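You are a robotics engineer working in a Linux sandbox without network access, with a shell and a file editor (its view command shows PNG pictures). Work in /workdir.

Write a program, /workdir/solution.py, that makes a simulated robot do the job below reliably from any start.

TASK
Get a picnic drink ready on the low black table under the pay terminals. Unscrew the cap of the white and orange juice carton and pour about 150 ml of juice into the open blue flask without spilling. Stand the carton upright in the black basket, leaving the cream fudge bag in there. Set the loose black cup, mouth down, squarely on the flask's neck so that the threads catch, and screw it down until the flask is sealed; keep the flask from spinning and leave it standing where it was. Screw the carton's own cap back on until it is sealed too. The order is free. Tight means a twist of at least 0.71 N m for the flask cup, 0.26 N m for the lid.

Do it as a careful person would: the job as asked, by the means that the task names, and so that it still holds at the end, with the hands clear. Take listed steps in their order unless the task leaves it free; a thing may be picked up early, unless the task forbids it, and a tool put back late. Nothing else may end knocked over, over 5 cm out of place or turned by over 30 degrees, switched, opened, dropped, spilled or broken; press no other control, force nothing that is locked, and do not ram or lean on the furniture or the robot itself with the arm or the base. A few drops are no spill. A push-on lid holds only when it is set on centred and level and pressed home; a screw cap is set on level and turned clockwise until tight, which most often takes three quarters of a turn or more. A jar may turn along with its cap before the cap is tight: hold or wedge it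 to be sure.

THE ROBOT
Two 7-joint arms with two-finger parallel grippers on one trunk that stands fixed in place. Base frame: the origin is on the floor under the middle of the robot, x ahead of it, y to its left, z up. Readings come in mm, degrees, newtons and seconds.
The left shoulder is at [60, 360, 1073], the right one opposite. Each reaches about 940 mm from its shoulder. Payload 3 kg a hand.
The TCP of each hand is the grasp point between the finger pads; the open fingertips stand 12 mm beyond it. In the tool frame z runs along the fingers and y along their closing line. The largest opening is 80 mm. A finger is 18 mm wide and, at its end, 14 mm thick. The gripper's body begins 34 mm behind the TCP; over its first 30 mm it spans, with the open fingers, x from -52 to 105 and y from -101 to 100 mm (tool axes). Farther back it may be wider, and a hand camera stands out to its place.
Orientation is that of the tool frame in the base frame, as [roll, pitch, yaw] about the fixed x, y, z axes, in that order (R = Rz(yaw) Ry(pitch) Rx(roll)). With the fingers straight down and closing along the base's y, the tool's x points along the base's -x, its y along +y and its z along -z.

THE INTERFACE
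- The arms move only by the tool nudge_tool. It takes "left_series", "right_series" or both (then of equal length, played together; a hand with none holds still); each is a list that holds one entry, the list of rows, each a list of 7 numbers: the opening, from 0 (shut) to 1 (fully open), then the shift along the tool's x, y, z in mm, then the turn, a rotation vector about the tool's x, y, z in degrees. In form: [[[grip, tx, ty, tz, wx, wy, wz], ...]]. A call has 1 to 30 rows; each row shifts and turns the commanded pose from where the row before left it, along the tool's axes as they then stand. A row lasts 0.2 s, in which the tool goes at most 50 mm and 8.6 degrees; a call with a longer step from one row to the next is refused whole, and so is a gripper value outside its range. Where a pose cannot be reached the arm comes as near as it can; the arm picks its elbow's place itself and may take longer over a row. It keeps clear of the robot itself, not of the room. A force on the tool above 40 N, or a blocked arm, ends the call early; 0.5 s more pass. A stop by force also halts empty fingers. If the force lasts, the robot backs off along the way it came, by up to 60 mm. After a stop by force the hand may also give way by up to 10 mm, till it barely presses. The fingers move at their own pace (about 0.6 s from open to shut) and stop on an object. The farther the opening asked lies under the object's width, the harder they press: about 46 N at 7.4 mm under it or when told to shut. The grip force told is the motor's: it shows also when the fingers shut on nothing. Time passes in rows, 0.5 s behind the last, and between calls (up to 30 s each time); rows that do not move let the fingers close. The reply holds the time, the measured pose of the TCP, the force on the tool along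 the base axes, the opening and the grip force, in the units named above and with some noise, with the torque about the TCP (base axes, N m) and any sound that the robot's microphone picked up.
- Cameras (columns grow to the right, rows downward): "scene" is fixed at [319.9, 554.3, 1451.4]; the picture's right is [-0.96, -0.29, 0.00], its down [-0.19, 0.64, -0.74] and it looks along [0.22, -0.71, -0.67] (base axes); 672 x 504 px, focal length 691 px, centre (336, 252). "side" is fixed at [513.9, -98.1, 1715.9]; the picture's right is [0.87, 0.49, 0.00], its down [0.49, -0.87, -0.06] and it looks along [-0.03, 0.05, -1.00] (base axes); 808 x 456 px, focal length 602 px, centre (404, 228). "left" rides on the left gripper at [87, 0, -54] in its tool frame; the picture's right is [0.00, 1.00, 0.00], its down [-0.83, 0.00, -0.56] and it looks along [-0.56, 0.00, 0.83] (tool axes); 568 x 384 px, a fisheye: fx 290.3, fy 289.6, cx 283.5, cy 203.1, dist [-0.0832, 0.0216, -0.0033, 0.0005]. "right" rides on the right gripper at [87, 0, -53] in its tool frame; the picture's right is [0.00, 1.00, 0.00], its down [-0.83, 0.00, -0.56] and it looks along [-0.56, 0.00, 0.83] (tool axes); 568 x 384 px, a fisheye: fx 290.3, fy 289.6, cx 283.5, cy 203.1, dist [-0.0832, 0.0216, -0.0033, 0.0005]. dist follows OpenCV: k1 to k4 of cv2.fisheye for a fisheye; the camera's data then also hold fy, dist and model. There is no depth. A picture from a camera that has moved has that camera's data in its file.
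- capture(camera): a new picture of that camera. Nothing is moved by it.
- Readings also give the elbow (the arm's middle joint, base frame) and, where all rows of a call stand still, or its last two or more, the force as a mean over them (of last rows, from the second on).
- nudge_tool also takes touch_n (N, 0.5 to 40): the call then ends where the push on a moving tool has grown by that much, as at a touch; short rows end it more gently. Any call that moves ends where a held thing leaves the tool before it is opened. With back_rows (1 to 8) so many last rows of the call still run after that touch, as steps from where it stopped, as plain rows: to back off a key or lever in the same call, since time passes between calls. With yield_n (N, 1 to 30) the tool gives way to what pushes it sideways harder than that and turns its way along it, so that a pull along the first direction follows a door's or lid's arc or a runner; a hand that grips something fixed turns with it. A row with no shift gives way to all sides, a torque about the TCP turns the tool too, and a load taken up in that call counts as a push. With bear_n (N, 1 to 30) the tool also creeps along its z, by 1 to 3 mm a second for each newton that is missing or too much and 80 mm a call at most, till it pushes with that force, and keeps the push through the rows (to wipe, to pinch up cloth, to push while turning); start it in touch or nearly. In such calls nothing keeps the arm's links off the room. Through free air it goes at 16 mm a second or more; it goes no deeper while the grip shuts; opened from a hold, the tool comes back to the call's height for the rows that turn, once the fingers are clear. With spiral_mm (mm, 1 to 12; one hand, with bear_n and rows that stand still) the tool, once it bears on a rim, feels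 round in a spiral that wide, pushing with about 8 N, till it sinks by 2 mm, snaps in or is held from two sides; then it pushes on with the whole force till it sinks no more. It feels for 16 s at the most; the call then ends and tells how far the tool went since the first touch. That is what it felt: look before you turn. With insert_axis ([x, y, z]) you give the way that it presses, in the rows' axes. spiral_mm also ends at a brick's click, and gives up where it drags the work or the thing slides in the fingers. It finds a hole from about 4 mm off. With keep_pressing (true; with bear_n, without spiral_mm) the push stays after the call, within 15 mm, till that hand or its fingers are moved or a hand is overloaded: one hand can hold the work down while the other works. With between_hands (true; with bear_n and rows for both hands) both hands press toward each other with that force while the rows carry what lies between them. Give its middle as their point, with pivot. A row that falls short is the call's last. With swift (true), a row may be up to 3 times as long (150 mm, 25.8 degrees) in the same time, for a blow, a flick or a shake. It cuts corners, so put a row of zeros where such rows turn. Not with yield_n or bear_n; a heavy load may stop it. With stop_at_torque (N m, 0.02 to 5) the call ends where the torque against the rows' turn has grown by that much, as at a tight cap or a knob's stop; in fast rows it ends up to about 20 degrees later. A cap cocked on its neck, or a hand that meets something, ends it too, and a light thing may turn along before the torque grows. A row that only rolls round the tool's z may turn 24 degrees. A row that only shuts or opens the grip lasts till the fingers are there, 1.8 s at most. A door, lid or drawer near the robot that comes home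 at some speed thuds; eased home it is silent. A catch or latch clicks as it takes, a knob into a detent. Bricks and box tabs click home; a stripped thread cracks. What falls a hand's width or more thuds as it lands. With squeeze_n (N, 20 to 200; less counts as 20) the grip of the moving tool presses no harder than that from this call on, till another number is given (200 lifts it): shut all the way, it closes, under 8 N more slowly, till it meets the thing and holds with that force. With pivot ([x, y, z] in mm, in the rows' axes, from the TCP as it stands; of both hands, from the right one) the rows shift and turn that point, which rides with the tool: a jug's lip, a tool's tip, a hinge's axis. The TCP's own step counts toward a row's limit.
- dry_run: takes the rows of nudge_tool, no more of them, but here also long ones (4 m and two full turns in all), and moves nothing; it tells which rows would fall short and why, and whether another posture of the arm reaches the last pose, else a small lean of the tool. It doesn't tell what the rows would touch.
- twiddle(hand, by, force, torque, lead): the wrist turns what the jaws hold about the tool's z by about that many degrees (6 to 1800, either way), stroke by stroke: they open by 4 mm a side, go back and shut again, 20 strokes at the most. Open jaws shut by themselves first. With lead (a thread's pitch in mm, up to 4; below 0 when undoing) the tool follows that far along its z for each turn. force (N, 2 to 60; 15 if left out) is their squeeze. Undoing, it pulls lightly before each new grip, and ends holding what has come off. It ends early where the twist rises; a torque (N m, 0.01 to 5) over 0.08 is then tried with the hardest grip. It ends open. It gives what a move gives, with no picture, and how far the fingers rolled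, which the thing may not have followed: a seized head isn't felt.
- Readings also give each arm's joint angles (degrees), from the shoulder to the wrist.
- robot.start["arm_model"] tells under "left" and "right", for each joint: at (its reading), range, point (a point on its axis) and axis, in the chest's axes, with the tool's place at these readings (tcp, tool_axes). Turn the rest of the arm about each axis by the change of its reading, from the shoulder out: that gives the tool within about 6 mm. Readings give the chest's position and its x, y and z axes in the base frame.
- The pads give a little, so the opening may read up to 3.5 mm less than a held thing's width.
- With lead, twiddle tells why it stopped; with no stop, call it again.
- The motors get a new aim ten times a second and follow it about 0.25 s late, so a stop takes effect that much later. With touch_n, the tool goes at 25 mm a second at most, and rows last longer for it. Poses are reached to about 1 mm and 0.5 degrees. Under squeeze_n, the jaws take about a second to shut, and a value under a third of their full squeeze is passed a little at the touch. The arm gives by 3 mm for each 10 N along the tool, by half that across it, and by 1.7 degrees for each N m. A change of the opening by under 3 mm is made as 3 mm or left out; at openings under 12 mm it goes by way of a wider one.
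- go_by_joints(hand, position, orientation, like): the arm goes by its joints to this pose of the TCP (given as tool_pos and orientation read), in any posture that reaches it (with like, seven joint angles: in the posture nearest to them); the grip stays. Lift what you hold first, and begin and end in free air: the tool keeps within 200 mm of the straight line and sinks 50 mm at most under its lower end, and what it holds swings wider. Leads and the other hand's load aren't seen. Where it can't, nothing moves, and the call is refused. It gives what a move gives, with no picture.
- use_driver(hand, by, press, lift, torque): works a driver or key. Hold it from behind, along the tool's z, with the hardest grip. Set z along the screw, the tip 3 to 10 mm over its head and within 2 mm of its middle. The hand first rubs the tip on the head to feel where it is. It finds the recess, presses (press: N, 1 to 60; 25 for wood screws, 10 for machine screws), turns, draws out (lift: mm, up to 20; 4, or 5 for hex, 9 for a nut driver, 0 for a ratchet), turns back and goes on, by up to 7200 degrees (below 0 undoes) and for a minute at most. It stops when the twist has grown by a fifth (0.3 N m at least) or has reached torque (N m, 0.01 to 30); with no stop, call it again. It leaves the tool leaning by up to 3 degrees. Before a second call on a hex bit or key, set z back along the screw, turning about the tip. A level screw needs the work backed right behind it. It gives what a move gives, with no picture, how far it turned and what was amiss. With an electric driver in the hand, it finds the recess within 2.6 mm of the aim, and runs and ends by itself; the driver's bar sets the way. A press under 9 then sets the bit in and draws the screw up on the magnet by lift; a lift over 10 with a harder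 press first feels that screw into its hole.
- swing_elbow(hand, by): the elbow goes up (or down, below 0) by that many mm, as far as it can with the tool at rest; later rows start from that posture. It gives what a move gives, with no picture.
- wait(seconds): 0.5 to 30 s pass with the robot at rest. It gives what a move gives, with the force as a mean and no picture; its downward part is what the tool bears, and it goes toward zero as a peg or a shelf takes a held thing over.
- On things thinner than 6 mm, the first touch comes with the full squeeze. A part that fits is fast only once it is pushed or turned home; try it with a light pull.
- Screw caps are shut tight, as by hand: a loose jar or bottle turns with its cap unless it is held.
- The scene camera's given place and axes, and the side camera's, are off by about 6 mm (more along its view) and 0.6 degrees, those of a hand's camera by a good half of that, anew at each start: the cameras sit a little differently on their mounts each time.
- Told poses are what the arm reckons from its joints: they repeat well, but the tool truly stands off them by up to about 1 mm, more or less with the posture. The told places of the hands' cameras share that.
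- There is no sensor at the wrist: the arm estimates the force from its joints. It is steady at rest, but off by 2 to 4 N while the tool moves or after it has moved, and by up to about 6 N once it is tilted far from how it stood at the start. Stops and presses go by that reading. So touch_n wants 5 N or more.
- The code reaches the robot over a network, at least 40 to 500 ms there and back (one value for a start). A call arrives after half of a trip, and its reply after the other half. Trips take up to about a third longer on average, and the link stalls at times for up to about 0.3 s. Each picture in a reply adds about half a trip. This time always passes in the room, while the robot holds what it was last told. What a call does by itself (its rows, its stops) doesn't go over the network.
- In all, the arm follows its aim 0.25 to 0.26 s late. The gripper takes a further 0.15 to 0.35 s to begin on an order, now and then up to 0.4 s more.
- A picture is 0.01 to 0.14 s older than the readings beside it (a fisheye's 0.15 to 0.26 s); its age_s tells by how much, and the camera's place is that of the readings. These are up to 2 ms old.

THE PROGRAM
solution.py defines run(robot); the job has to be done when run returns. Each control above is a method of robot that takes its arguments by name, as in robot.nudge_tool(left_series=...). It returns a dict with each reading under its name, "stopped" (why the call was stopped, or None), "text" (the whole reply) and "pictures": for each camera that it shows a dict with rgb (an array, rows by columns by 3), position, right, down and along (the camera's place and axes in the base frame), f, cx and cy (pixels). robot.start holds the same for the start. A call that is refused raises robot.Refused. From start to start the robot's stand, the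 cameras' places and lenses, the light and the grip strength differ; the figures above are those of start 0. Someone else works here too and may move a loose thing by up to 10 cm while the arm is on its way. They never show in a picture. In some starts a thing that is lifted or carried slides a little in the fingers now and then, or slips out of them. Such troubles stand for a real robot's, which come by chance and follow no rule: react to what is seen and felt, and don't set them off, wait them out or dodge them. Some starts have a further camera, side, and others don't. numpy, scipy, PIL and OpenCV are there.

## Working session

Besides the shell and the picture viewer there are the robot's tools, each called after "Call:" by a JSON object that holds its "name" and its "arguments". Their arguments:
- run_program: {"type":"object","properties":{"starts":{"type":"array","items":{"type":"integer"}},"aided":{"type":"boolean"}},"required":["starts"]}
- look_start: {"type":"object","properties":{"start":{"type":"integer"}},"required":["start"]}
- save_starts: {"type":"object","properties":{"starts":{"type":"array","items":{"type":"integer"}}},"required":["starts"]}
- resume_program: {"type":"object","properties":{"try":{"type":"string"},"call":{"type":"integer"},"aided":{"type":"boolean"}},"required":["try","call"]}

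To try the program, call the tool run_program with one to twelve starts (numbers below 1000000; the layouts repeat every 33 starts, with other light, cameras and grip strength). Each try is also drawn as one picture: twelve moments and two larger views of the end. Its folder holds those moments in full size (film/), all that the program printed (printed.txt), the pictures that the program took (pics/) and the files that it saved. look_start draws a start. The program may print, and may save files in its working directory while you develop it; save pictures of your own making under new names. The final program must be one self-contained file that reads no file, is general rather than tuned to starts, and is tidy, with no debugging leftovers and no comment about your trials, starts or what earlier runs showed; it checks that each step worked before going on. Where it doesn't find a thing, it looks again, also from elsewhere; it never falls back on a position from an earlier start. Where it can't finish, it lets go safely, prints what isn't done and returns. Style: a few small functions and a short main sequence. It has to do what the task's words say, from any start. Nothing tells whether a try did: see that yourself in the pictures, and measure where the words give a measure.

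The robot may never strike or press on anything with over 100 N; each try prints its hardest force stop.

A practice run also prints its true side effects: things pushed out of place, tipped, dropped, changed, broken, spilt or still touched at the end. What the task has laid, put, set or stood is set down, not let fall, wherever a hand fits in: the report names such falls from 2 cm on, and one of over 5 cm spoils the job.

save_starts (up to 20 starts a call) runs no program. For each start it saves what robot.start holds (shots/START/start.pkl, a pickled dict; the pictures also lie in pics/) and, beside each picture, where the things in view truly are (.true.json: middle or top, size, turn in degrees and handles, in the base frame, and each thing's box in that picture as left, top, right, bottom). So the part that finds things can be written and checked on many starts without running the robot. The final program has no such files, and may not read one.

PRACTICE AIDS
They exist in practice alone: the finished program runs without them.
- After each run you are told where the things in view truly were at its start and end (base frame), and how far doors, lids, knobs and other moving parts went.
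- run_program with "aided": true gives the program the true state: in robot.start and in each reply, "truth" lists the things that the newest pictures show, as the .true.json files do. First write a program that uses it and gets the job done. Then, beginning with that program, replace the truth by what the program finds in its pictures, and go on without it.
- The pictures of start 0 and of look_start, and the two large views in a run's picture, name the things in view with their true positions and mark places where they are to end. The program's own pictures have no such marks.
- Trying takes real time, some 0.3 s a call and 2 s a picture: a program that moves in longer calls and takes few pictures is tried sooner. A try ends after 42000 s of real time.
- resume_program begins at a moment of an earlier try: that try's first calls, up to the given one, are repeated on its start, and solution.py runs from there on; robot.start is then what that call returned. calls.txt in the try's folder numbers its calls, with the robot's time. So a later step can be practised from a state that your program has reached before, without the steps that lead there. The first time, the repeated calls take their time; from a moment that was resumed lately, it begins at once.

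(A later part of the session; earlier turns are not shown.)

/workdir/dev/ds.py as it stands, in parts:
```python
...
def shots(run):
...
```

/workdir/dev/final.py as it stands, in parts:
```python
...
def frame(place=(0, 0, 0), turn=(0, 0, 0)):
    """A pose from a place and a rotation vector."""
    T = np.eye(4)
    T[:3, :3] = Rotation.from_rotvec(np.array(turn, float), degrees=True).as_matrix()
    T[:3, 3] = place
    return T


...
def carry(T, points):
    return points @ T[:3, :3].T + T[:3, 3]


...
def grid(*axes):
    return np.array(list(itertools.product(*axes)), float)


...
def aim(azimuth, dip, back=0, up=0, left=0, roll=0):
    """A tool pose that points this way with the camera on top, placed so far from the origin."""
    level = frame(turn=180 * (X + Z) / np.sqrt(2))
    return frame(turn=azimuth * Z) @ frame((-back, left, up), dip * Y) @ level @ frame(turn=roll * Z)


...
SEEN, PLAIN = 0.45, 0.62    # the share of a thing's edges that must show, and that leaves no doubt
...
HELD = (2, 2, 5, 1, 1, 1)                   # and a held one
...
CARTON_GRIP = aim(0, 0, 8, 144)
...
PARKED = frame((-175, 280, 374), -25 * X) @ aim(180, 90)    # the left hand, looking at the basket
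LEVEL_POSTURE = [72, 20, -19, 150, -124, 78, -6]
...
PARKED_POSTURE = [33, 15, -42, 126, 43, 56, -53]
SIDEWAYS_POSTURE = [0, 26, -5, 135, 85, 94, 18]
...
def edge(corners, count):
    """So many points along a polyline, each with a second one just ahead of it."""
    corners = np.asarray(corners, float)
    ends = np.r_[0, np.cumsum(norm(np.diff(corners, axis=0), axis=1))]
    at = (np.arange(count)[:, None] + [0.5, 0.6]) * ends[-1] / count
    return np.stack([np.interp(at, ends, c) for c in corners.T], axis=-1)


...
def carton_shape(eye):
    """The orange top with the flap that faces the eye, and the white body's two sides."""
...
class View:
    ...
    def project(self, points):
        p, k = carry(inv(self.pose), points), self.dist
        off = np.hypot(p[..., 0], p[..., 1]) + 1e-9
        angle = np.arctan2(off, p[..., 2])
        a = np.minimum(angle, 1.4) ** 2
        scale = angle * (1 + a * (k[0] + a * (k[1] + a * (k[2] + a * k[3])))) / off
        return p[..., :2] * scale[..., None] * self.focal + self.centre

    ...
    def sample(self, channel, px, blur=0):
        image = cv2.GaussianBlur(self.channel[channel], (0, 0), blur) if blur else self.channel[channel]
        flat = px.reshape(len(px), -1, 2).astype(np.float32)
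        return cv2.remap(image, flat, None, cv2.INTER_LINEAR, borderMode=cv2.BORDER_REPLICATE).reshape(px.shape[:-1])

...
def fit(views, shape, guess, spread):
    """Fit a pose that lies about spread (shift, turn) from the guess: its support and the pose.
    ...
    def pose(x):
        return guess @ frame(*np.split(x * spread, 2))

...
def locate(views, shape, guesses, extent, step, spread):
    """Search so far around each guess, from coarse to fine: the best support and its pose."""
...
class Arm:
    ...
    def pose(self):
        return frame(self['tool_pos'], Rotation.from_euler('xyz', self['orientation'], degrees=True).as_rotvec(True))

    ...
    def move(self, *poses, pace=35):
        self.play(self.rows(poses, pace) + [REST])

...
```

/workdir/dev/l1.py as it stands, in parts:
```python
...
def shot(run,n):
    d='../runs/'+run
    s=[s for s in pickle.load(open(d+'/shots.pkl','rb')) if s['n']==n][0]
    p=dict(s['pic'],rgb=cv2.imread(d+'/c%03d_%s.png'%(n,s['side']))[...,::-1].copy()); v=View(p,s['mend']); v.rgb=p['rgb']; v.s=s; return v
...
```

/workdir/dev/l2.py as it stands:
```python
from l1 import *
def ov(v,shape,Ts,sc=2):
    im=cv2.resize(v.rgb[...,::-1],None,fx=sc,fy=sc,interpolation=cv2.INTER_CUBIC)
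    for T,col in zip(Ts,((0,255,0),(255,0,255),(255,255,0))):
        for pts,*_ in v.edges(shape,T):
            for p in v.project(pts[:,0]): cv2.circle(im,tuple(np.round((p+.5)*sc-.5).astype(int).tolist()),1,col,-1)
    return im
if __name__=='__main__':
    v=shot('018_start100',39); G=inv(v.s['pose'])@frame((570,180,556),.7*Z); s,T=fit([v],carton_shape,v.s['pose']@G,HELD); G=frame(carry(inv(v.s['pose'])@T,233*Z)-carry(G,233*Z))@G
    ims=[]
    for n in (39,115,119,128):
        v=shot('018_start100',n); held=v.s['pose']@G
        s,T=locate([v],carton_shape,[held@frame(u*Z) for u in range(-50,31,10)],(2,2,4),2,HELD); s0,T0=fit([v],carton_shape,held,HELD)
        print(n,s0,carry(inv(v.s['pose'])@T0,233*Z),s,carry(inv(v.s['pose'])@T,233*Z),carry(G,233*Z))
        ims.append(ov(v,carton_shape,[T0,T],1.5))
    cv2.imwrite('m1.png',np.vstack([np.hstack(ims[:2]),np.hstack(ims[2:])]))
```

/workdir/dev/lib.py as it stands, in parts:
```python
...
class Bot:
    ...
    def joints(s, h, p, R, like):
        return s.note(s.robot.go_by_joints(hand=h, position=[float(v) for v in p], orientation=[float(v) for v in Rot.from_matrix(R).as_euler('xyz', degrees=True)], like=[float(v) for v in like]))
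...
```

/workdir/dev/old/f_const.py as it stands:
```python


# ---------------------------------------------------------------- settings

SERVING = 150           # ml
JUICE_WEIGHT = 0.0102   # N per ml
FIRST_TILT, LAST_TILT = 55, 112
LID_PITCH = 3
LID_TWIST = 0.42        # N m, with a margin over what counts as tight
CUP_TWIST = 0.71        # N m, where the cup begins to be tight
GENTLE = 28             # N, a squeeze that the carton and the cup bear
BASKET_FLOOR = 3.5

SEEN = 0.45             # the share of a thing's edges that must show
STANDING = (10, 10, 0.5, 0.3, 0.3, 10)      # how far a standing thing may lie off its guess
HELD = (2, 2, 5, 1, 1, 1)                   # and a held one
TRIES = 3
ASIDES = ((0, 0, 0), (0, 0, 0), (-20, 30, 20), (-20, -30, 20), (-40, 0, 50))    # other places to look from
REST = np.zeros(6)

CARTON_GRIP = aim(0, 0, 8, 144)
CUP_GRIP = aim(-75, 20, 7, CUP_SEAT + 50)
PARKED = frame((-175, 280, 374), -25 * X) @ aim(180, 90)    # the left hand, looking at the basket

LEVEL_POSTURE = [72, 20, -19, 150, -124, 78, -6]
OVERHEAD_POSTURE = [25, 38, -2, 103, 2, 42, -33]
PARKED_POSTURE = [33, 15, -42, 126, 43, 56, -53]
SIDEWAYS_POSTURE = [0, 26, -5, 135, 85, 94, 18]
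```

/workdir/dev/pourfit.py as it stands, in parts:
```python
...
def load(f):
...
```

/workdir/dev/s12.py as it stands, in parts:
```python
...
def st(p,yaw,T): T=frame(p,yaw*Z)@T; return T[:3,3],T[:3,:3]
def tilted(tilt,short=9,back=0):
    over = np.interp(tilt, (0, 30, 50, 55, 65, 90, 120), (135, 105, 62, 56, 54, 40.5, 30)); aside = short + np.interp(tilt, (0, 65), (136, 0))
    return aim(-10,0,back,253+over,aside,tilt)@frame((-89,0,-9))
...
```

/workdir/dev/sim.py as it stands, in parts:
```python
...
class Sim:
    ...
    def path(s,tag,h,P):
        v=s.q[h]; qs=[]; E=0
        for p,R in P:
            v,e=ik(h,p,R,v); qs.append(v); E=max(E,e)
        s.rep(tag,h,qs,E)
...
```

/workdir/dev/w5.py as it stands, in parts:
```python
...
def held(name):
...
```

View /workdir/dev/m1.png

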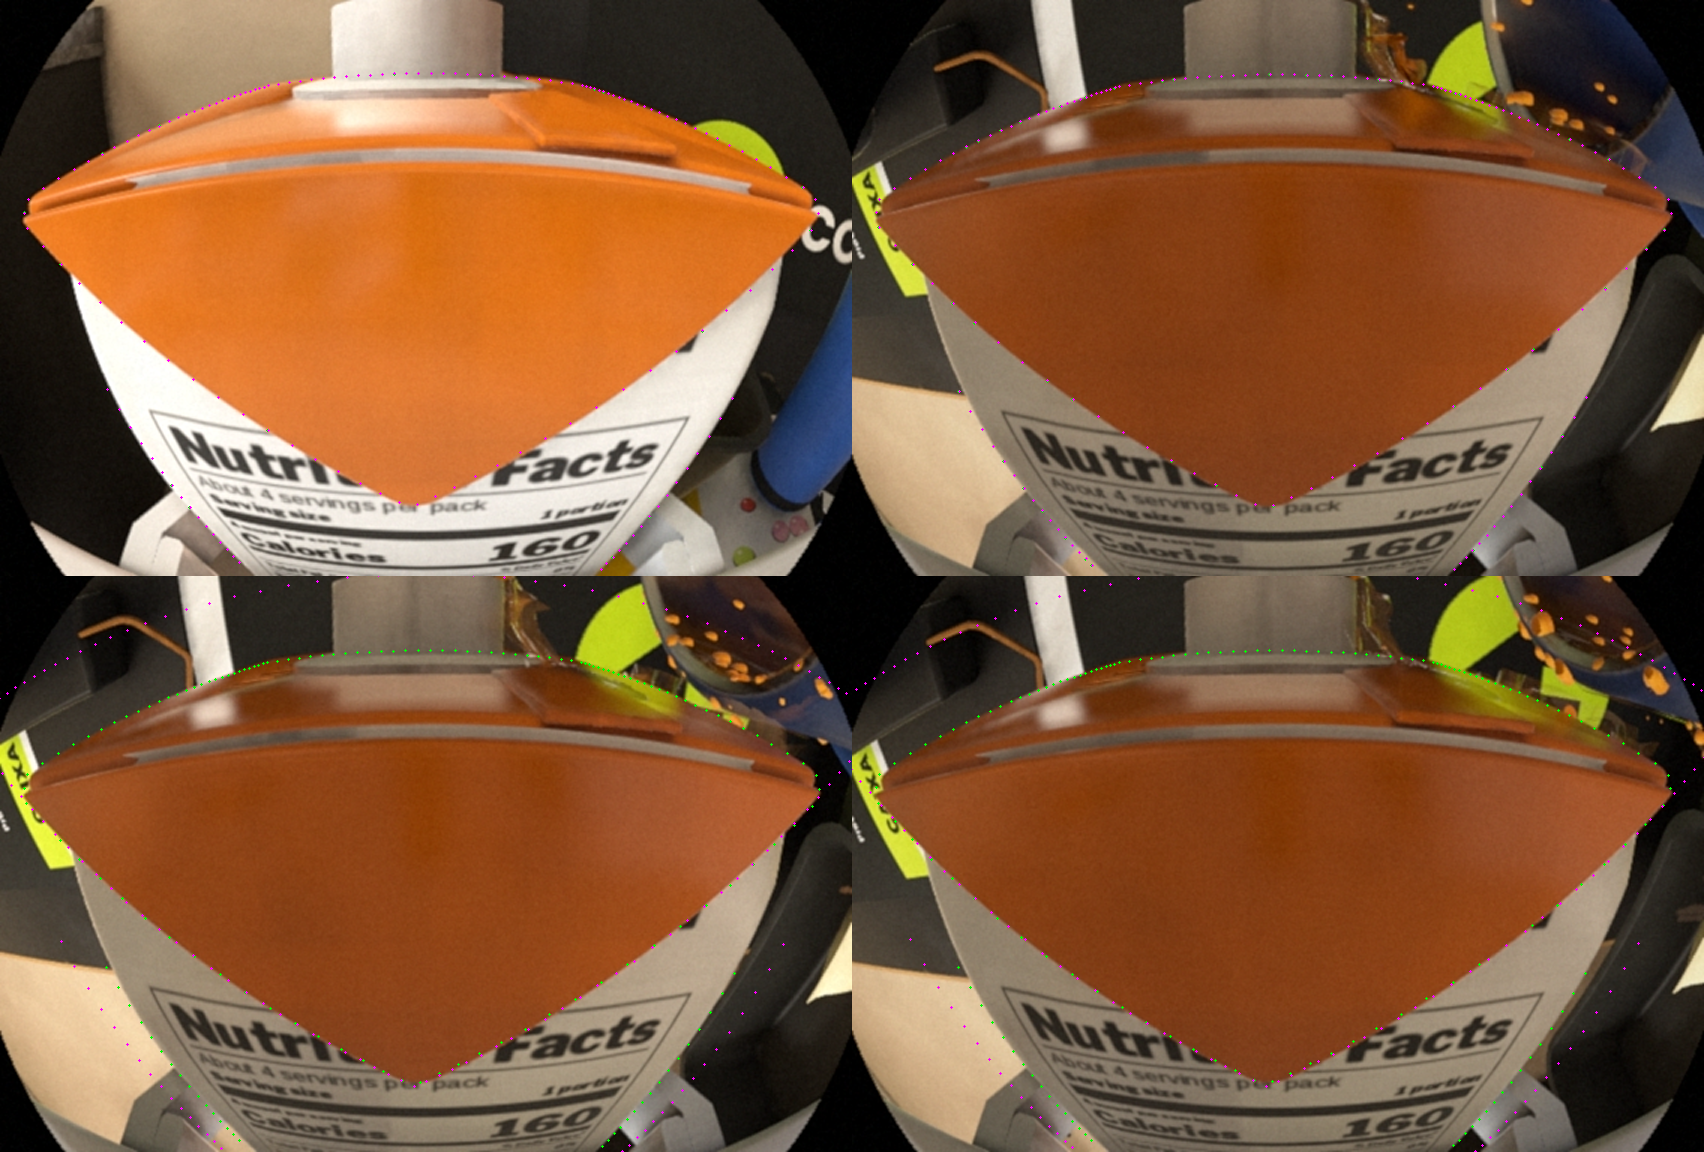

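```bash
cd /workdir/dev; cat s12.py; sed -n 60,100p kin.py; cat sim.py | head -60; for d in ../runs/01[0-6]_start*; do [ -f $d/log.txt ] && python3 - $d <<'E'
import sys,re,numpy as np
L=open(sys.argv[1]+'/log.txt').read(); out=[]
for nm in('flask|mouth|cupped','cup','basket'):
    P=[eval(m.group(3)) for m in re.finditer(r'locate (%s)_shape \d+ support (0\.[6-9]\d*|1\.0) foot (\[[^\]]*\])'%nm,L)]
    P=np.array([p for p in P if p[2]<570])
    if len(P): out.append('%s %d'%(nm[:5],np.ptp(P[:,:2],axis=0).max()))
P=np.array([eval(m.group(2)) for m in re.finditer(r'locate carton_shape \d+ support (0\.[6-9]\d*|1\.0) foot (\[[^\]]*\])',L.split('STEP pour')[0])])
if len(P): out.append('carton %d'%np.ptp(P[:,:2],axis=0).max())
if out: print(sys.argv[1][8:],*out,end=' | ')
E
done
```

```text
from sim import *
from f_vis import frame, aim, X, Y, Z, CUP_SEAT
exec(open('f_const.py').read())
def st(p,yaw,T): T=frame(p,yaw*Z)@T; return T[:3,3],T[:3,:3]
def tilted(tilt,short=9,back=0):
    over = np.interp(tilt, (0, 30, 50, 55, 65, 90, 120), (135, 105, 62, 56, 54, 40.5, 30)); aside = short + np.interp(tilt, (0, 65), (136, 0))
    return aim(-10,0,back,253+over,aside,tilt)@frame((-89,0,-9))
for off in(0,100):
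  for az,dip in((-75,56),(-60,60)):
    print('layout',off,az,dip); s=Sim(off); C=(570,80+off,556); B=(693,6+off,556); F=(619,-195+off,556)
    s.quiet=True
    s.move('sv','left',*st((420,280,1000),0,aim(180,90))); s.move('sv','right',*st((400,-220,1000),0,aim(180,90)))
    s.joints('level','right',*st((470,-80,900),0,aim(0,0)),LEVEL_POSTURE)
    s.joints('park','left',*st(B,-14,PARKED),PARKED_POSTURE)
    s.move('end','right',*st(F,0,tilted(0,14,60))); s.quiet=False
    s.move('back','right',*st(F,0,tilted(0,14,150))); s.move('aside','right',*st(F,0,tilted(0,-260,150)))
    s.joints('far','left',*st(F,0,aim(az,dip,150,253+150)@frame((-87,0,54))),SIDEWAYS_POSTURE)
    for h in(110,60): s.move('peer','left',*st(F,0,aim(az,dip,0,253+h)@frame((-87,0,54))))
    s.move('far','left',*st(F,0,aim(az,dip,150,253+150)@frame((-87,0,54))))
    s.joints('park','left',*st(B,-14,PARKED),PARKED_POSTURE)
        c,s=np.cos(np.radians(15)),np.sin(np.radians(15))
        Q=np.c_[(W[:,0]-654)*c-(W[:,2]-985)*s,W[:,1]-du,(W[:,0]-654)*s+(W[:,2]-985)*c]
        D[nm]=np.minimum(boxd(Q,(0,-24,-3),(55,74,215)),boxd(W-[0,du,0],(715,-24,940),(830,74,1280)))
    D['cab']=boxd(P,(450,585,0),(1100,2000,900)); D['shelf']=boxd(P,(230,-1500,0),(800,-750,1800))
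    a=np.radians(-10); Tb=np.c_[(P[:,0]-613)*np.cos(a)+(P[:,1]+49)*np.sin(a),-(P[:,0]-613)*np.sin(a)+(P[:,1]+49)*np.cos(a),P[:,2]]
    D['table']=boxd(Tb,(-160,-189,0),(160,189,556))
    D['robot']=boxd(P+[0,off,0],(-300,-600,690),(200,600,740))
    return D
def clear(h,v,off,skip=()):
    S=np.vstack([s for k,s in spheres(h,v).items() if k not in skip]); D=room(S[:,:3],off)
    m={k:(d-S[:,3]).min() for k,d in D.items()}; k=min(m,key=m.get); return round(m[k]),k
def between(vl,vr):
    A=np.vstack(list(spheres('left',vl).values())); B=np.vstack(list(spheres('right',vr).values()))
    return round((np.linalg.norm(A[:,None,:3]-B[None,:,:3],axis=2)-A[:,3,None]-B[None,:,3]).min())
def sols(h,p,R,n=14,seed=0):
    rng=np.random.default_rng(seed); out=[]
    for i in range(n):
        v0=rng.uniform([-40,-20,-70,70,-160,0,-200],[70,70,70,150,160,150,110])
        v,e=ik(h,p,R,v0,0.3,60)
        v,e=ik(h,p,R,v,0,20)
        if e<0.5 and not any(np.abs(v-o).max()<25 for o in out): out.append(v)
    return sorted(out,key=lambda v:-margin(v))
if __name__=='__main__':
    np.set_printoptions(precision=3,suppress=True)
    print(fk('left',[18.13,-7.76,4.95,122.46,0.72,65.27,22.7])); print(fk('right',[15.58,-20.59,7.33,145.13,3.14,55.43,20.7]))
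import sys; sys.path.insert(0,'/workdir/dev')
from kin import *
np.set_printoptions(precision=0,suppress=True,linewidth=170)
UP=np.array([0,0,1.])
def rot(axis,deg): return Rot.from_rotvec(np.radians(deg)*np.asarray(axis,float)).as_matrix()
class Sim:
    def __init__(s,off,ql=(18,-8,5,122,1,65,23),qr=(16,-21,7,145,3,55,21),quiet=False):
        s.off=off; s.q={'left':np.array(ql,float),'right':np.array(qr,float)}; s.quiet=quiet; s.log=[]
    def T(s,h): return fk(h,s.q[h])
    def rep(s,tag,h,qs,e=0):
        c=min(clear(h,v,s.off) for v in qs); m=min(margin(v) for v in qs)
        o='right' if h=='left' else 'left'
        bt=min(between(*((v,s.q[o]) if h=='left' else (s.q[o],v))) for v in qs)
        s.q[h]=qs[-1]; s.log.append((tag,c,m,bt,e))
        if not s.quiet: print(f'{tag:14s}{h[0]} {qs[-1]} m{m:.0f} {c} arms{bt}'+(f' ERR{e:.0f}' if e>1 else ''))
    def joints(s,tag,h,p,R,like):
        v,e=ik(h,np.array(p,float),R,like); v0=s.q[h]
        s.rep(tag,h,[v0+(v-v0)*t for t in np.linspace(0,1,16)],e)
    def path(s,tag,h,P):
        v=s.q[h]; qs=[]; E=0
        for p,R in P:
            v,e=ik(h,p,R,v); qs.append(v); E=max(E,e)
        s.rep(tag,h,qs,E)
    def move(s,tag,h,p=None,R=None):
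        T=s.T(h); p0,R0=T[:3,3],T[:3,:3]; p=p0 if p is None else np.array(p,float); R=R0 if R is None else R
        w=Rot.from_matrix(R@R0.T).as_rotvec(); n=int(max(np.linalg.norm(p-p0)/25,np.degrees(np.linalg.norm(w))/6,1))+1
        s.path(tag,h,[(p0+(p-p0)*k/n,Rot.from_rotvec(w*k/n).as_matrix()@R0) for k in range(1,n+1)])
012_start17 flask 4 cup 2 baske 2 carton 4 | 012_start18 flask 0 cup 0 baske 0 carton 2 | 012_start19 flask 2 cup 2 baske 2 carton 3 | 012_start21 flask 81 cup 0 baske 0 carton 5 | 012_start22 flask 3 cup 2 baske 1 carton 4 | 012_start23 flask 0 cup 0 baske 0 carton 2 | 012_start26 flask 2 cup 0 baske 148 carton 3 | 012_start27 flask 0 cup 0 baske 0 carton 2 | 012_start28 flask 4 cup 11 baske 33 carton 3 | 013_start18 flask 7 cup 1 baske 2 carton 1 | 013_start20 flask 6 cup 3 baske 4 carton 1 | 013_start21 flask 11 cup 5 baske 5 carton 3 | 013_start23 flask 7 cup 0 baske 0 carton 0 | 013_start24 flask 7 cup 0 baske 0 carton 2 | 013_start25 flask 7 cup 0 baske 0 carton 2 | 013_start26 flask 12 cup 4 baske 3 carton 1 | 013_start27 flask 5 cup 0 baske 0 carton 0 | 013_start28 flask 9 cup 4 baske 1 carton 2 | 013_start29 flask 8 cup 4 baske 1 carton 2 | 013_start30 flask 11 cup 3 baske 0 carton 2 | 013_start31 flask 6 cup 0 carton 2 | 016_start100 flask 8 cup 0 carton 3 | 016_start101 flask 11 cup 0 baske 0 carton 2 | 016_start102 flask 6 cup 0 baske 0 carton 2 | 016_start103 flask 4 cup 0 baske 0 carton 1 | 016_start104 flask 4 cup 0 baske 0 carton 1 | 016_start105 flask 5 cup 0 baske 0 carton 8 | 016_start106 flask 6 cup 0 baske 0 carton 2 | 016_start107 flask 9 cup 0 baske 0 carton 1 | 016_start108 flask 7 cup 0 baske 0 carton 1 | 016_start109 flask 8 cup 0 carton 0 | 016_start110 flask 6 cup 0 baske 0 carton 3 | 016_start111 flask 6 cup 0 baske 0 carton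 1 | 
```

```bash
cd /workdir/dev; cat > s13.py <<'E'
exec(open('s12.py').read().split('for off in')[0])
for off in(0,100):
  for az,dip in((-90,56),(-90,68),(-90,78),(-70,78),(-50,78)):
    print('layout',off,az,dip); s=Sim(off); C=(570,80+off,556); B=(693,6+off,556); F=(619,-195+off,556)
    s.quiet=True
    s.move('sv','left',*st((420,280,1000),0,aim(180,90))); s.move('sv','right',*st((400,-220,1000),0,aim(180,90)))
    s.joints('level','right',*st((470,-80,900),0,aim(0,0)),LEVEL_POSTURE)
    s.joints('park','left',*st(B,-14,frame(90*X)@PARKED),PARKED_POSTURE)
    s.move('end','right',*st(F,0,tilted(0,14,60))); s.quiet=dip!=56
    s.move('back','right',*st(F,0,tilted(0,14,125))); s.move('aside','right',*st(F,0,tilted(0,-230,125))); s.quiet=False
    s.joints('far','left',*st(F,0,aim(az,dip,110,253+130)@frame((-87,0,54))),SIDEWAYS_POSTURE)
    for h in(105,50): s.move('peer','left',*st(F,0,aim(az,dip,0,253+h)@frame((-87,0,54))))
E
python3 s13.py; python3 - <<'E'
import json,glob
s=set()
for f in glob.glob('/workdir/shots/*/pics/*scene.true.json'):
    t=json.load(open(f)); t=t if isinstance(t,list) else t['things']
    s|={(x['name'],tuple(x.get('centre',x.get('top')))) for x in t if x['name'] in('vacuum flask','juice carton','flask cup')}
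print(sorted(s))
E
```

```text
layout 0 -90 56
back          r [  70.   35.  -15.  130. -110.   76.  -12.] m44 (82, 'robot') arms167
aside         r [  66.   27.  -27.  161. -130.   84.   11.] m13 (67, 'robot') arms175
far           l [ 35.  37.  -3. 103.  60.  35.  74.] m45 (84, 'termL') arms154
peer          l [43. 50. -3. 86. 56. 33. 86.] m33 (44, 'termL') arms76
peer          l [41. 56. -1. 83. 58. 30. 82.] m35 (60, 'termL') arms75
layout 0 -90 68
far           l [ 40.  35.  -8. 104.  42.  36.  90.] m29 (84, 'termL') arms164
peer          l [ 46.  48.  -8.  87.  39.  37. 102.] m17 (43, 'termL') arms82
peer          l [45. 54. -6. 84. 41. 33. 99.] m18 (55, 'termL') arms79
layout 0 -90 78
far           l [ 44.  34. -13. 104.  28.  40. 103.] m16 (84, 'termL') arms171
peer          l [ 49.  47. -12.  86.  26.  43. 113.] m6 (37, 'termL') arms88
peer          l [ 48.  53. -10.  84.  28.  39. 111.] m7 (40, 'termL') arms81
layout 0 -70 78
far           l [ 65.  30. -29. 116.  39.  32. 119.] m0 (88, 'termL') arms113
peer          l [ 79.  55. -46.  90.  59.  49. 119.] m0 (40, 'termL') arms29
peer          l [ 76.  60. -43.  88.  62.  45. 117.] m1 (45, 'termL') arms28
layout 0 -50 78
far           l [113.  69. -78. 118.  86.  63. 119.] m0 (97, 'termL') arms30 ERR24
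peer          l [ 98.  81. -78.  92.  90.  69. 119.] m0 (48, 'termL') arms-3 ERR58
peer          l [ 96.  82. -71.  90.  90.  62. 119.] m0 (51, 'termL') arms4 ERR56
layout 100 -90 56
back          r [  71.   42.  -11.  114. -103.   77.  -21.] m55 (82, 'robot') arms162
aside         r [  70.   27.  -20.  151. -118.   81.    2.] m23 (67, 'robot') arms170
far           l [ 29.  31.  -5. 113.  62.  38.  64.] m55 (84, 'termL') arms154
peer          l [ 35.  41.  -2. 101.  62.  33.  73.] m46 (44, 'termL') arms76
peer          l [34. 48.  0. 97. 65. 31. 68.] m48 (60, 'termL') arms75
layout 100 -90 68
far           l [ 33.  29.  -9. 114.  44.  36.  79.] m40 (84, 'termL') arms164
peer          l [ 40.  39.  -7. 102.  43.  34.  90.] m29 (43, 'termL') arms82
peer          l [ 38.  45.  -4. 100.  46.  30.  86.] m31 (55, 'termL') arms79
layout 100 -90 78
far           l [ 37.  28. -13. 114.  29.  37.  93.] m26 (84, 'termL') arms171
peer          l [ 43.  37. -11. 102.  28.  37. 103.] m16 (37, 'termL') arms88
peer          l [ 42.  44.  -9. 100.  30.  33. 101.] m17 (40, 'termL') arms81
layout 100 -70 78
far           l [ 41.  20. -11. 128.  27.  25. 117.] m2 (88, 'termL') arms113
peer          l [ 57.  36. -22. 108.  37.  32. 119.] m0 (40, 'termL') arms54
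peer          l [ 54.  42. -18. 106.  41.  28. 116.] m1 (45, 'termL') arms45
layout 100 -50 78
far           l [102.  37. -64. 131.  67.  37. 119.] m0 (92, 'termL') arms48
peer          l [100.  73. -75. 108.  88.  64. 119.] m0 (44, 'termL') arms-32 ERR13
peer          l [ 97.  75. -68. 106.  91.  59. 119.] m0 (51, 'termL') arms-30 ERR8
[('juice carton', (570.0, 80.0, 672.0)), ('juice carton', (570.0, 130.0, 672.0)), ('juice carton', (570.0, 180.0, 672.0)), ('vacuum flask', (619.0, -195.0, 682.0)), ('vacuum flask', (619.0, -145.0, 682.0)), ('vacuum flask', (619.0, -95.0, 682.0))]
```

```bash
cd /workdir/dev; cat > l3.py <<'E'
from l2 import *
import glob,re,os
def held_shots(run):
    """right-hand pictures while the carton is held, with the logged fit"""
    L=open(f'../runs/{run}/log.txt').read().split('\n'); out=[]
    for i,l in enumerate(L):
        if l.startswith('#') and ' r capture' in l:
            for m in L[i+1:i+3]:
                if 'track carton' in m: out.append(int(l.split()[0][1:]))
    return [n for n in out if os.path.exists(f'../runs/{run}/c{n:03d}_right.png')]
RUNS=[os.path.basename(d) for d in sorted(glob.glob('../runs/01[368]_start*')) if os.path.exists(d+'/shots.pkl')]
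if __name__=='__main__':
  for run in RUNS[::3]:
    N=held_shots(run)
    if not N: continue
    v=shot(run,N[0]); held=v.s['pose']@inv(CARTON_GRIP); s,T=locate([v],carton_shape,[held],(2,2,4),2,HELD); s,T=fit([v],carton_shape,T,HELD)
    ys=np.linspace(-24,24,5); zs=np.arange(214,223,.05); P=grid([-35.3],ys,zs); val=v.sample('orange',v.project(carry(T,P))).reshape(5,-1); st=val[:,:-4]-val[:,4:]
    print(run,len(N),'%.2f'%s,carry(inv(T),v.pose[:3,3]),zs[2:-2][st.argmax(1)],st.max(1))
E
python3 l3.py
```

```text
013_start18 44 0.79 [-59.14   2.46 230.37] [220.85 220.9  220.9  220.8  220.75] [11.63 38.72 44.24 40.62 10.91]
013_start23 45 0.69 [-59.58   1.66 232.14] [220.9  221.   220.95 220.95 222.  ] [10.03 40.21 42.35 38.88 24.02]
013_start26 37 0.79 [-68.61   1.1  234.54] [220.9  220.95 220.95 220.95 220.8 ] [ 9.38 32.03 29.61 29.74  4.87]
013_start29 41 0.77 [-67.02  -1.16 232.5 ] [220.9  220.85 220.9  220.85 222.65] [ 6.83 30.64 33.58 31.65  5.14]
016_start100 48 0.76 [-55.25  -1.87 225.58] [222.5  220.6  220.55 220.55 222.3 ] [41.22 42.81 48.15 42.85 38.47]
016_start103 43 0.80 [-66.93  -2.99 232.52] [220.9  220.85 220.9  220.9  220.75] [ 7.83 33.73 36.01 31.94  6.  ]
016_start106 35 0.84 [-62.49  -1.94 227.01] [222.75 220.65 220.65 220.7  222.75] [42.37 36.88 39.41 33.76 31.04]
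016_start109 34 0.72 [-61.15  -1.47 234.43] [221.05 221.05 221.05 221.05 222.2 ] [11.62 38.02 37.37 38.32 11.23]
018_start100 48 0.74 [-56.12  -2.02 225.86] [222.5  220.6  220.6  220.55 222.35] [49.08 42.02 48.18 42.44 36.87]
```

```bash
cd /workdir/dev; cat > l4.py <<'E'
from l3 import *
import final as S
def shape2(eye):
    side=np.sign(eye[0]); E=carton_shape(eye)
    return E+[(edge([(35.3*side,-18*side,220.8),(35.3*side,18*side,220.8)],40),'orange',1,9)]
def allfits(v,shape,held):
    F=[]; f0=S.fit
    def f(*a): r=f0(*a); F.append(r); return r
    S.fit=f; S.locate([v],shape,[held@frame(u*Z) for u in range(-50,31,10)],(2,2,4),2,HELD); S.fit=f0; return F
if __name__=='__main__':
 for run in RUNS:
    N=held_shots(run)
    if not N: continue
    print(run,end=' ')
    for shape in(carton_shape,shape2):
        v=shot(run,N[0]); held=v.s['pose']@inv(CARTON_GRIP); s,T=locate([v],shape,[held],(2,2,4),2,HELD); G=inv(CARTON_GRIP); R=[]
        G=frame(carry(inv(v.s['pose'])@T,233*Z)-carry(G,233*Z))@G
        for n in N[1::4]+N[-6::2]:
            v=shot(run,n); held=v.s['pose']@G; s0,T0=fit([v],shape,held,HELD)
            false=max([0]+[s for s,T in allfits(v,shape,held) if norm(carry(T,233*Z)-carry(held,233*Z))>3]); R.append((s0,false,norm(carry(T0,233*Z)-carry(held,233*Z))))
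        R=np.array(R); print('| first %.2f track min %.2f med %.2f false max %.2f gap %.2f mv %.1f'%(s,R[:,0].min(),np.median(R[:,0]),R[:,1].max(),(R[:,0]-R[:,1]).min(),R[:,2].max()),carry(G,233*Z),end=' ')
    print(flush=True)
E
time python3 l4.py
```

```text
013_start18 | first 0.74 track min 0.16 med 0.59 false max 0.66 gap -0.50 mv 3.0 [87.59 -0.73  9.35] | first 0.78 track min 0.06 med 0.22 false max 0.68 gap -0.55 mv 4.5 [87.6  -0.79  9.41] 
013_start20 | first 0.80 track min 0.59 med 0.68 false max 0.35 gap 0.33 mv 0.9 [87.07 -0.09  9.71] | first 0.82 track min 0.67 med 0.73 false max 0.28 gap 0.46 mv 0.9 [87.08 -0.1   9.74] 
013_start21 | first 0.80 track min 0.05 med 0.07 false max 0.82 gap -0.65 mv 1.8 [87.33 -0.16 10.07] | first 0.83 track min 0.05 med 0.05 false max 0.81 gap -0.67 mv 1.0 [87.34 -0.18 10.09] 
013_start23 | first 0.70 track min 0.62 med 0.64 false max 0.36 gap 0.33 mv 1.1 [88.06  0.18  8.95] | first 0.74 track min 0.69 med 0.71 false max 0.27 gap 0.49 mv 1.0 [88.07  0.13  9.05] 
013_start24 | first 0.81 track min 0.63 med 0.68 false max 0.31 gap 0.34 mv 0.5 [86.21  0.46  9.53] | first 0.75 track min 0.67 med 0.72 false max 0.24 gap 0.44 mv 0.5 [86.26  0.46  9.61] 
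013_start25 | first 0.85 track min 0.61 med 0.66 false max 0.34 gap 0.36 mv 0.8 [87.58 -0.47  9.13] | first 0.87 track min 0.71 med 0.72 false max 0.22 gap 0.51 mv 0.8 [87.58 -0.49  9.14] 
013_start26 | first 0.78 track min 0.05 med 0.08 false max 0.89 gap -0.70 mv 3.0 [87.28 -0.45  9.23] | first 0.80 track min 0.04 med 0.06 false max 0.79 gap -0.70 mv 2.5 [87.3  -0.46  9.29] 
013_start27 | first 0.79 track min 0.59 med 0.63 false max 0.42 gap 0.24 mv 0.8 [86.32  0.41  9.08] | first 0.82 track min 0.71 med 0.72 false max 0.33 gap 0.41 mv 0.9 [86.33  0.27  9.17] 
013_start28 | first 0.71 track min 0.57 med 0.61 false max 0.73 gap -0.06 mv 3.0 [86.89 -0.66  9.64] | first 0.79 track min 0.64 med 0.68 false max 0.71 gap -0.02 mv 3.1 [86.85 -0.66  9.61] 
013_start29 | first 0.79 track min 0.64 med 0.67 false max 0.36 gap 0.38 mv 0.7 [87.72  0.88  9.9 ] | first 0.80 track min 0.69 med 0.73 false max 0.28 gap 0.49 mv 0.7 [87.72  0.89  9.91] 
013_start30 | first 0.80 track min 0.05 med 0.09 false max 0.87 gap -0.82 mv 4.0 [86.06  0.22  9.56] | first 0.78 track min 0.04 med 0.07 false max 0.84 gap -0.70 mv 3.9 [86.12  0.19  9.62] 
013_start31 | first 0.74 track min 0.05 med 0.58 false max 0.71 gap -0.66 mv 2.7 [86.23  0.09 10.11] | first 0.78 track min 0.04 med 0.24 false max 0.58 gap -0.54 mv 4.0 [86.26  0.1  10.14] 
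016_start100 | first 0.72 track min 0.57 med 0.60 false max 0.54 gap 0.06 mv 0.5 [87.39 -0.3   8.33] | first 0.75 track min 0.58 med 0.65 false max 0.62 gap 0.00 mv 0.5 [87.35 -0.27  8.08] 
016_start101 | first 0.78 track min 0.07 med 0.62 false max 0.69 gap -0.55 mv 3.2 [87.54 -0.7   9.77] | first 0.81 track min 0.11 med 0.48 false max 0.70 gap -0.59 mv 3.7 [87.55 -0.75  9.76] 
016_start102 | first 0.80 track min 0.59 med 0.62 false max 0.35 gap 0.34 mv 0.7 [86.58  0.58  9.38] | first 0.82 track min 0.67 med 0.68 false max 0.25 gap 0.42 mv 0.7 [86.56  0.59  9.39] 
016_start103 | first 0.81 track min 0.62 med 0.67 false max 0.36 gap 0.35 mv 0.8 [87.52 -0.17  8.87] | first 0.83 track min 0.69 med 0.72 false max 0.26 gap 0.46 mv 0.8 [87.53 -0.18  8.91] 
016_start104 | first 0.80 track min 0.64 med 0.71 false max 0.38 gap 0.36 mv 0.7 [87.83  0.02 10.1 ] | first 0.83 track min 0.70 med 0.76 false max 0.25 gap 0.48 mv 0.7 [87.84  0.03 10.11] 
016_start105 | first 0.83 track min 0.62 med 0.69 false max 0.34 gap 0.34 mv 1.3 [86.95 -1.34 10.41] | first 0.83 track min 0.68 med 0.74 false max 0.22 gap 0.46 mv 1.3 [86.97 -1.43 10.47] 
016_start106 | first 0.82 track min 0.03 med 0.06 false max 0.85 gap -0.69 mv 3.0 [87.35 -0.98  8.94] | first 0.82 track min 0.02 med 0.05 false max 0.80 gap -0.73 mv 1.2 [87.3  -0.93  8.93] 
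016_start107 | first 0.82 track min 0.65 med 0.69 false max 0.36 gap 0.39 mv 0.8 [86.12  0.2   9.51] | first 0.88 track min 0.70 med 0.73 false max 0.24 gap 0.48 mv 0.8 [86.11  0.23  9.49] 
016_start108 | first 0.73 track min 0.05 med 0.07 false max 0.66 gap -0.57 mv 2.3 [86.92 -0.26  9.47] | first 0.76 track min 0.05 med 0.05 false max 0.68 gap -0.59 mv 2.2 [86.93 -0.28  9.53] 
016_start109 | first 0.71 track min 0.60 med 0.63 false max 0.39 gap 0.24 mv 0.6 [86.72 -0.45  9.58] | first 0.71 track min 0.64 med 0.67 false max 0.30 gap 0.40 mv 0.7 [86.77 -0.44  9.75] 
016_start110 | first 0.77 track min 0.59 med 0.64 false max 0.41 gap 0.22 mv 0.5 [87.6   0.05  9.4 ] | first 0.82 track min 0.63 med 0.70 false max 0.25 gap 0.44 mv 0.4 [87.59  0.06  9.35] 
016_start111 | first 0.74 track min 0.61 med 0.62 false max 0.35 gap 0.32 mv 0.7 [86.86  0.05  9.52] | first 0.78 track min 0.68 med 0.69 false max 0.32 gap 0.36 mv 0.7 [86.86  0.07  9.5 ] 
018_start100 | first 0.74 track min 0.07 med 0.47 false max 0.65 gap -0.59 mv 1.9 [87.21 -0.77  9.32] | first 0.74 track min 0.05 med 0.39 false max 0.62 gap -0.57 mv 4.1 [87.17 -0.66  9.13] 
018_start102 | first 0.76 track min 0.47 med 0.58 false max 0.34 gap 0.24 mv 0.5 [86.46  0.11  9.3 ] | first 0.82 track min 0.47 med 0.66 false max 0.38 gap 0.34 mv 0.6 [86.44  0.1   9.29] 
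real	1m27.778s
user	1m26.677s
sys	0m0.308s
```

```bash
cd /workdir/dev; cat > l5.py <<'E'
from l4 import *
for run in RUNS:
    N=held_shots(run)
    if not N: continue
    for shape in(carton_shape,shape2):
        print(run,end=' ')
        G=inv(CARTON_GRIP); last=np.zeros(3); lo=1
        for n in N:
            v=shot(run,n); held=v.s['pose']@G; s,T=fit([v],shape,held,HELD)
            if s<PLAIN:
                s2,T2=locate([v],shape,[held@frame(u*Z) for u in range(-50,31,10)],(2,2,4),2,HELD)
                if s2>s+.15: s,T=s2,T2
            if s>SEEN: G=frame(carry(inv(v.s['pose'])@T,233*Z)-carry(G,233*Z))@G
            top=carry(G,233*Z); lo=min(lo,s)
            if norm(top-last)>1.5 or s<SEEN: print('#%d t%.0f s%.2f'%(n,np.degrees(np.arccos(v.s['pose'][2,0])),s),top.round(1),end=' '); last=top
        print('lo %.2f'%lo,flush=True)
E
time python3 l5.py
```

```text
013_start18 #12 t0 s0.74 [87.6 -0.8  9.4] #31 t50 s0.62 [85.1 -0.3  9.2] #127 t0 s0.67 [80.3  0.1 10.3] #148 t0 s0.65 [90.   0.7  7.2] lo 0.52
013_start18 #12 t0 s0.77 [87.6 -0.8  9.4] #31 t50 s0.69 [85.2 -0.2  9.3] #127 t0 s0.69 [80.4  0.4 10.6] #148 t0 s0.72 [90.   0.7  7.2] lo 0.61
013_start20 #12 t0 s0.79 [87.1 -0.1  9.7] #167 t0 s0.84 [89.3  0.5  6.5] lo 0.60
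013_start20 #12 t0 s0.82 [87.1 -0.1  9.7] #167 t0 s0.83 [89.3  0.5  6.6] lo 0.66
013_start21 #12 t0 s0.78 [87.3 -0.2 10.1] #40 t72 s0.65 [82.6 -0.8 10.9] #131 t0 s0.77 [89.1 -1.3  6.6] lo 0.61
013_start21 #12 t0 s0.81 [87.3 -0.2 10.1] #40 t72 s0.68 [82.6 -0.8 10.9] #131 t0 s0.83 [89.1 -1.4  6.7] lo 0.68
013_start23 #12 tnan s0.69 [88.1  0.2  9. ] lo 0.60
013_start23 #12 tnan s0.76 [88.1  0.1  9. ] lo 0.67
013_start24 #12 tnan s0.80 [86.2  0.5  9.6] lo 0.62
013_start24 #12 tnan s0.77 [86.2  0.5  9.6] lo 0.66
013_start25 #12 t0 s0.82 [87.6 -0.5  9.1] lo 0.62
013_start25 #12 t0 s0.85 [87.6 -0.5  9.1] lo 0.69
013_start26 #12 t0 s0.78 [87.3 -0.5  9.2] #31 t50 s0.82 [80.3 -0.6 10.9] #133 t0 s0.86 [89.5 -0.1  5.4] lo 0.67
013_start26 #12 t0 s0.78 [87.3 -0.5  9.3] #31 t50 s0.80 [80.3 -0.3 11.3] #133 t0 s0.59 [88.4  3.5  8.7] lo 0.59
013_start27 #12 t0 s0.78 [86.3  0.4  9.1] lo 0.59
013_start27 #12 t0 s0.81 [86.3  0.3  9.2] lo 0.66
013_start28 #12 t0 s0.66 [86.9 -0.6  9.6] #152 t0 s0.71 [88.6  0.6  7.5] lo 0.56
013_start28 #12 t0 s0.79 [86.8 -0.7  9.6] #152 t0 s0.70 [88.6  0.4  7.2] lo 0.63
013_start29 #12 t0 s0.75 [87.7  0.9  9.9] #141 tnan s0.84 [89.6  0.6  7.9] lo 0.61
013_start29 #12 t0 s0.78 [87.7  0.9  9.9] #141 tnan s0.85 [89.6  0.6  7.9] lo 0.69
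013_start30 #12 t0 s0.75 [86.1  0.2  9.6] #26 t0 s0.87 [42.   0.1  9.3] #39 t0 s0.32 [42.   0.1  9.3] #41 t0 s0.35 [42.   0.1  9.3] #46 t50 s0.25 [42.   0.1  9.3] #48 t55 s0.30 [42.   0.1  9.3] #50 t55 s0.74 [82.  -0.4  9.8] #173 t0 s0.81 [89.1  0.1  6.8] lo 0.25
013_start30 #12 t0 s0.78 [86.1  0.2  9.6] #26 t0 s0.74 [41.9 -0.  10. ] #39 t0 s0.25 [41.9 -0.  10. ] #41 t0 s0.26 [41.9 -0.  10. ] #46 t50 s0.21 [41.9 -0.  10. ] #48 t55 s0.22 [41.9 -0.  10. ] #50 t55 s0.58 [82.  -0.4  9.8] #173 t0 s0.84 [89.2  0.   6.9] lo 0.21
013_start31 #12 t0 s0.73 [86.2  0.1 10.1] #26 t0 s0.70 [46.3  0.2  8.3] #39 t0 s0.34 [46.3  0.2  8.3] #41 t0 s0.34 [46.3  0.2  8.3] #46 t50 s0.61 [83.5  0.2  9.9] #138 t0 s0.68 [80.6  0.3 10.9] lo 0.34
013_start31 #12 t0 s0.78 [86.2  0.1 10.1] #26 t0 s0.58 [46.3  0.1  8.9] #39 t0 s0.27 [46.3  0.1  8.9] #41 t0 s0.27 [46.3  0.1  8.9] #46 t50 s0.51 [82.3  3.1 12.5] #49 t55 s0.67 [83.8  0.3 10.2] #138 t0 s0.67 [80.7  0.6 11.3] lo 0.27
016_start100 #12 t0 s0.72 [87.4 -0.3  8.3] lo 0.55
016_start100 #12 t0 s0.75 [87.4 -0.3  8.1] lo 0.58
016_start101 #12 t0 s0.75 [87.5 -0.8  9.8] #64 t77 s0.63 [84.6 -1.1 10.3] lo 0.55
016_start101 #12 t0 s0.79 [87.5 -0.8  9.8] #64 t77 s0.69 [84.6 -1.2 10.4] lo 0.63
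016_start102 #12 t0 s0.78 [86.6  0.6  9.4] lo 0.59
016_start102 #12 t0 s0.81 [86.6  0.6  9.4] lo 0.65
016_start103 #12 t0 s0.81 [87.5 -0.2  8.9] lo 0.61
016_start103 #12 t0 s0.82 [87.5 -0.2  8.9] lo 0.67
016_start104 #12 t0 s0.79 [87.8  0.  10.1] lo 0.64
016_start104 #12 t0 s0.83 [87.8  0.  10.1] lo 0.70
016_start105 #12 t0 s0.83 [86.9 -1.4 10.4] lo 0.62
016_start105 #12 t0 s0.83 [86.9 -1.4 10.5] lo 0.69
016_start106 #12 tnan s0.80 [87.3 -1.   9. ] #26 t0 s0.85 [84.4 -0.7  9.3] #31 t50 s0.77 [78.  -1.2 10. ] lo 0.64
016_start106 #12 tnan s0.83 [87.3 -0.9  8.9] #26 t0 s0.87 [84.4 -0.6  9.3] #31 t50 s0.78 [78.  -1.2 10.1] lo 0.68
016_start107 #12 t0 s0.82 [86.1  0.2  9.5] lo 0.66
016_start107 #12 t0 s0.88 [86.1  0.2  9.5] lo 0.69
016_start108 #12 tnan s0.71 [86.9 -0.3  9.5] #34 t56 s0.67 [78.1  0.2 10.8] lo 0.60
016_start108 #12 tnan s0.76 [86.9 -0.3  9.5] #34 t56 s0.68 [78.1  0.5 11.3] lo 0.57
016_start109 #12 tnan s0.70 [86.7 -0.5  9.6] lo 0.59
016_start109 #12 tnan s0.71 [86.8 -0.5  9.7] lo 0.63
016_start110 #12 t0 s0.72 [87.6  0.   9.4] lo 0.57
016_start110 #12 t0 s0.82 [87.6  0.1  9.3] lo 0.64
016_start111 #12 t0 s0.71 [86.9  0.   9.5] lo 0.61
016_start111 #12 t0 s0.78 [86.8  0.   9.5] lo 0.68
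018_start100 #12 t0 s0.71 [87.2 -0.8  9.3] #26 t0 s0.65 [47.3  0.2  9.3] #39 t0 s0.38 [47.3  0.2  9.3] #41 t0 s0.33 [47.3  0.2  9.3] #46 t50 s0.28 [47.3  0.2  9.3] #48 t55 s0.28 [47.3  0.2  9.3] #50 t55 s0.29 [47.3  0.2  9.3] #52 t55 s0.29 [47.3  0.2  9.3] #54 t55 s0.29 [47.3  0.2  9.3] #56 t55 s0.29 [47.3  0.2  9.3] #59 t72 s0.24 [47.3  0.2  9.3] #61 t72 s0.25 [47.3  0.2  9.3] #63 t72 s0.24 [47.3  0.2  9.3] #65 t72 s0.24 [47.3  0.2  9.3] #68 t77 s0.23 [47.3  0.2  9.3] #70 t77 s0.23 [47.3  0.2  9.3] #72 t77 s0.25 [47.3  0.2  9.3] #74 t77 s0.23 [47.3  0.2  9.3] #77 t81 s0.23 [47.3  0.2  9.3] #79 t81 s0.24 [47.3  0.2  9.3] #81 t81 s0.23 [47.3  0.2  9.3] #83 t81 s0.23 [47.3  0.2  9.3] #86 t84 s0.24 [47.3  0.2  9.3] #88 t84 s0.24 [47.3  0.2  9.3] #90 t84 s0.24 [47.3  0.2  9.3] #92 t84 s0.25 [47.3  0.2  9.3] #95 t87 s0.24 [47.3  0.2  9.3] #97 t87 s0.25 [47.3  0.2  9.3] #99 t87 s0.24 [47.3  0.2  9.3] #101 t87 s0.25 [47.3  0.2  9.3] #104 t90 s0.23 [47.3  0.2  9.3] #106 t90 s0.23 [47.3  0.2  9.3] #108 t90 s0.23 [47.3  0.2  9.3] #110 t90 s0.24 [47.3  0.2  9.3] #113 t93 s0.24 [47.3  0.2  9.3] #115 t93 s0.24 [47.3  0.2  9.3] #117 t93 s0.24 [47.3  0.2  9.3] #119 t93 s0.25 [47.3  0.2  9.3] #121 t93 s0.25 [47.3  0.2  9.3] #123 t93 s0.25 [47.3  0.2  9.3] #126 t95 s0.25 [47.3  0.2  9.3] #128 t95 s0.24 [47.3  0.2  9.3] #130 t95 s0.24 [47.3  0.2  9.3] #132 t95 s0.25 [47.3  0.2  9.3] #135 t97 s0.25 [47.3  0.2  9.3] #137 t97 s0.25 [47.3  0.2  9.3] #139 t97 s0.25 [47.3  0.2  9.3] #144 tnan s0.31 [47.3  0.2  9.3] lo 0.23
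018_start100 #12 t0 s0.74 [87.2 -0.7  9.1] #26 t0 s0.62 [48.9 -1.   9.2] #39 t0 s0.30 [48.9 -1.   9.2] #41 t0 s0.27 [48.9 -1.   9.2] #46 t50 s0.19 [48.9 -1.   9.2] #48 t55 s0.69 [86.9 -0.6  7.8] lo 0.19
018_start102 #12 t0 s0.73 [86.4  0.1  9.3] lo 0.47
018_start102 #12 t0 s0.81 [86.4  0.1  9.3] lo 0.47/workdir/dev/l5.py:15: RuntimeWarning: invalid value encountered in arccos
  if norm(top-last)>1.5 or s<SEEN: print('#%d t%.0f s%.2f'%(n,np.degrees(np.arccos(v.s['pose'][2,0])),s),top.round(1),end=' '); last=top

real	1m26.913s
user	1m23.885s
sys	0m1.741s
```

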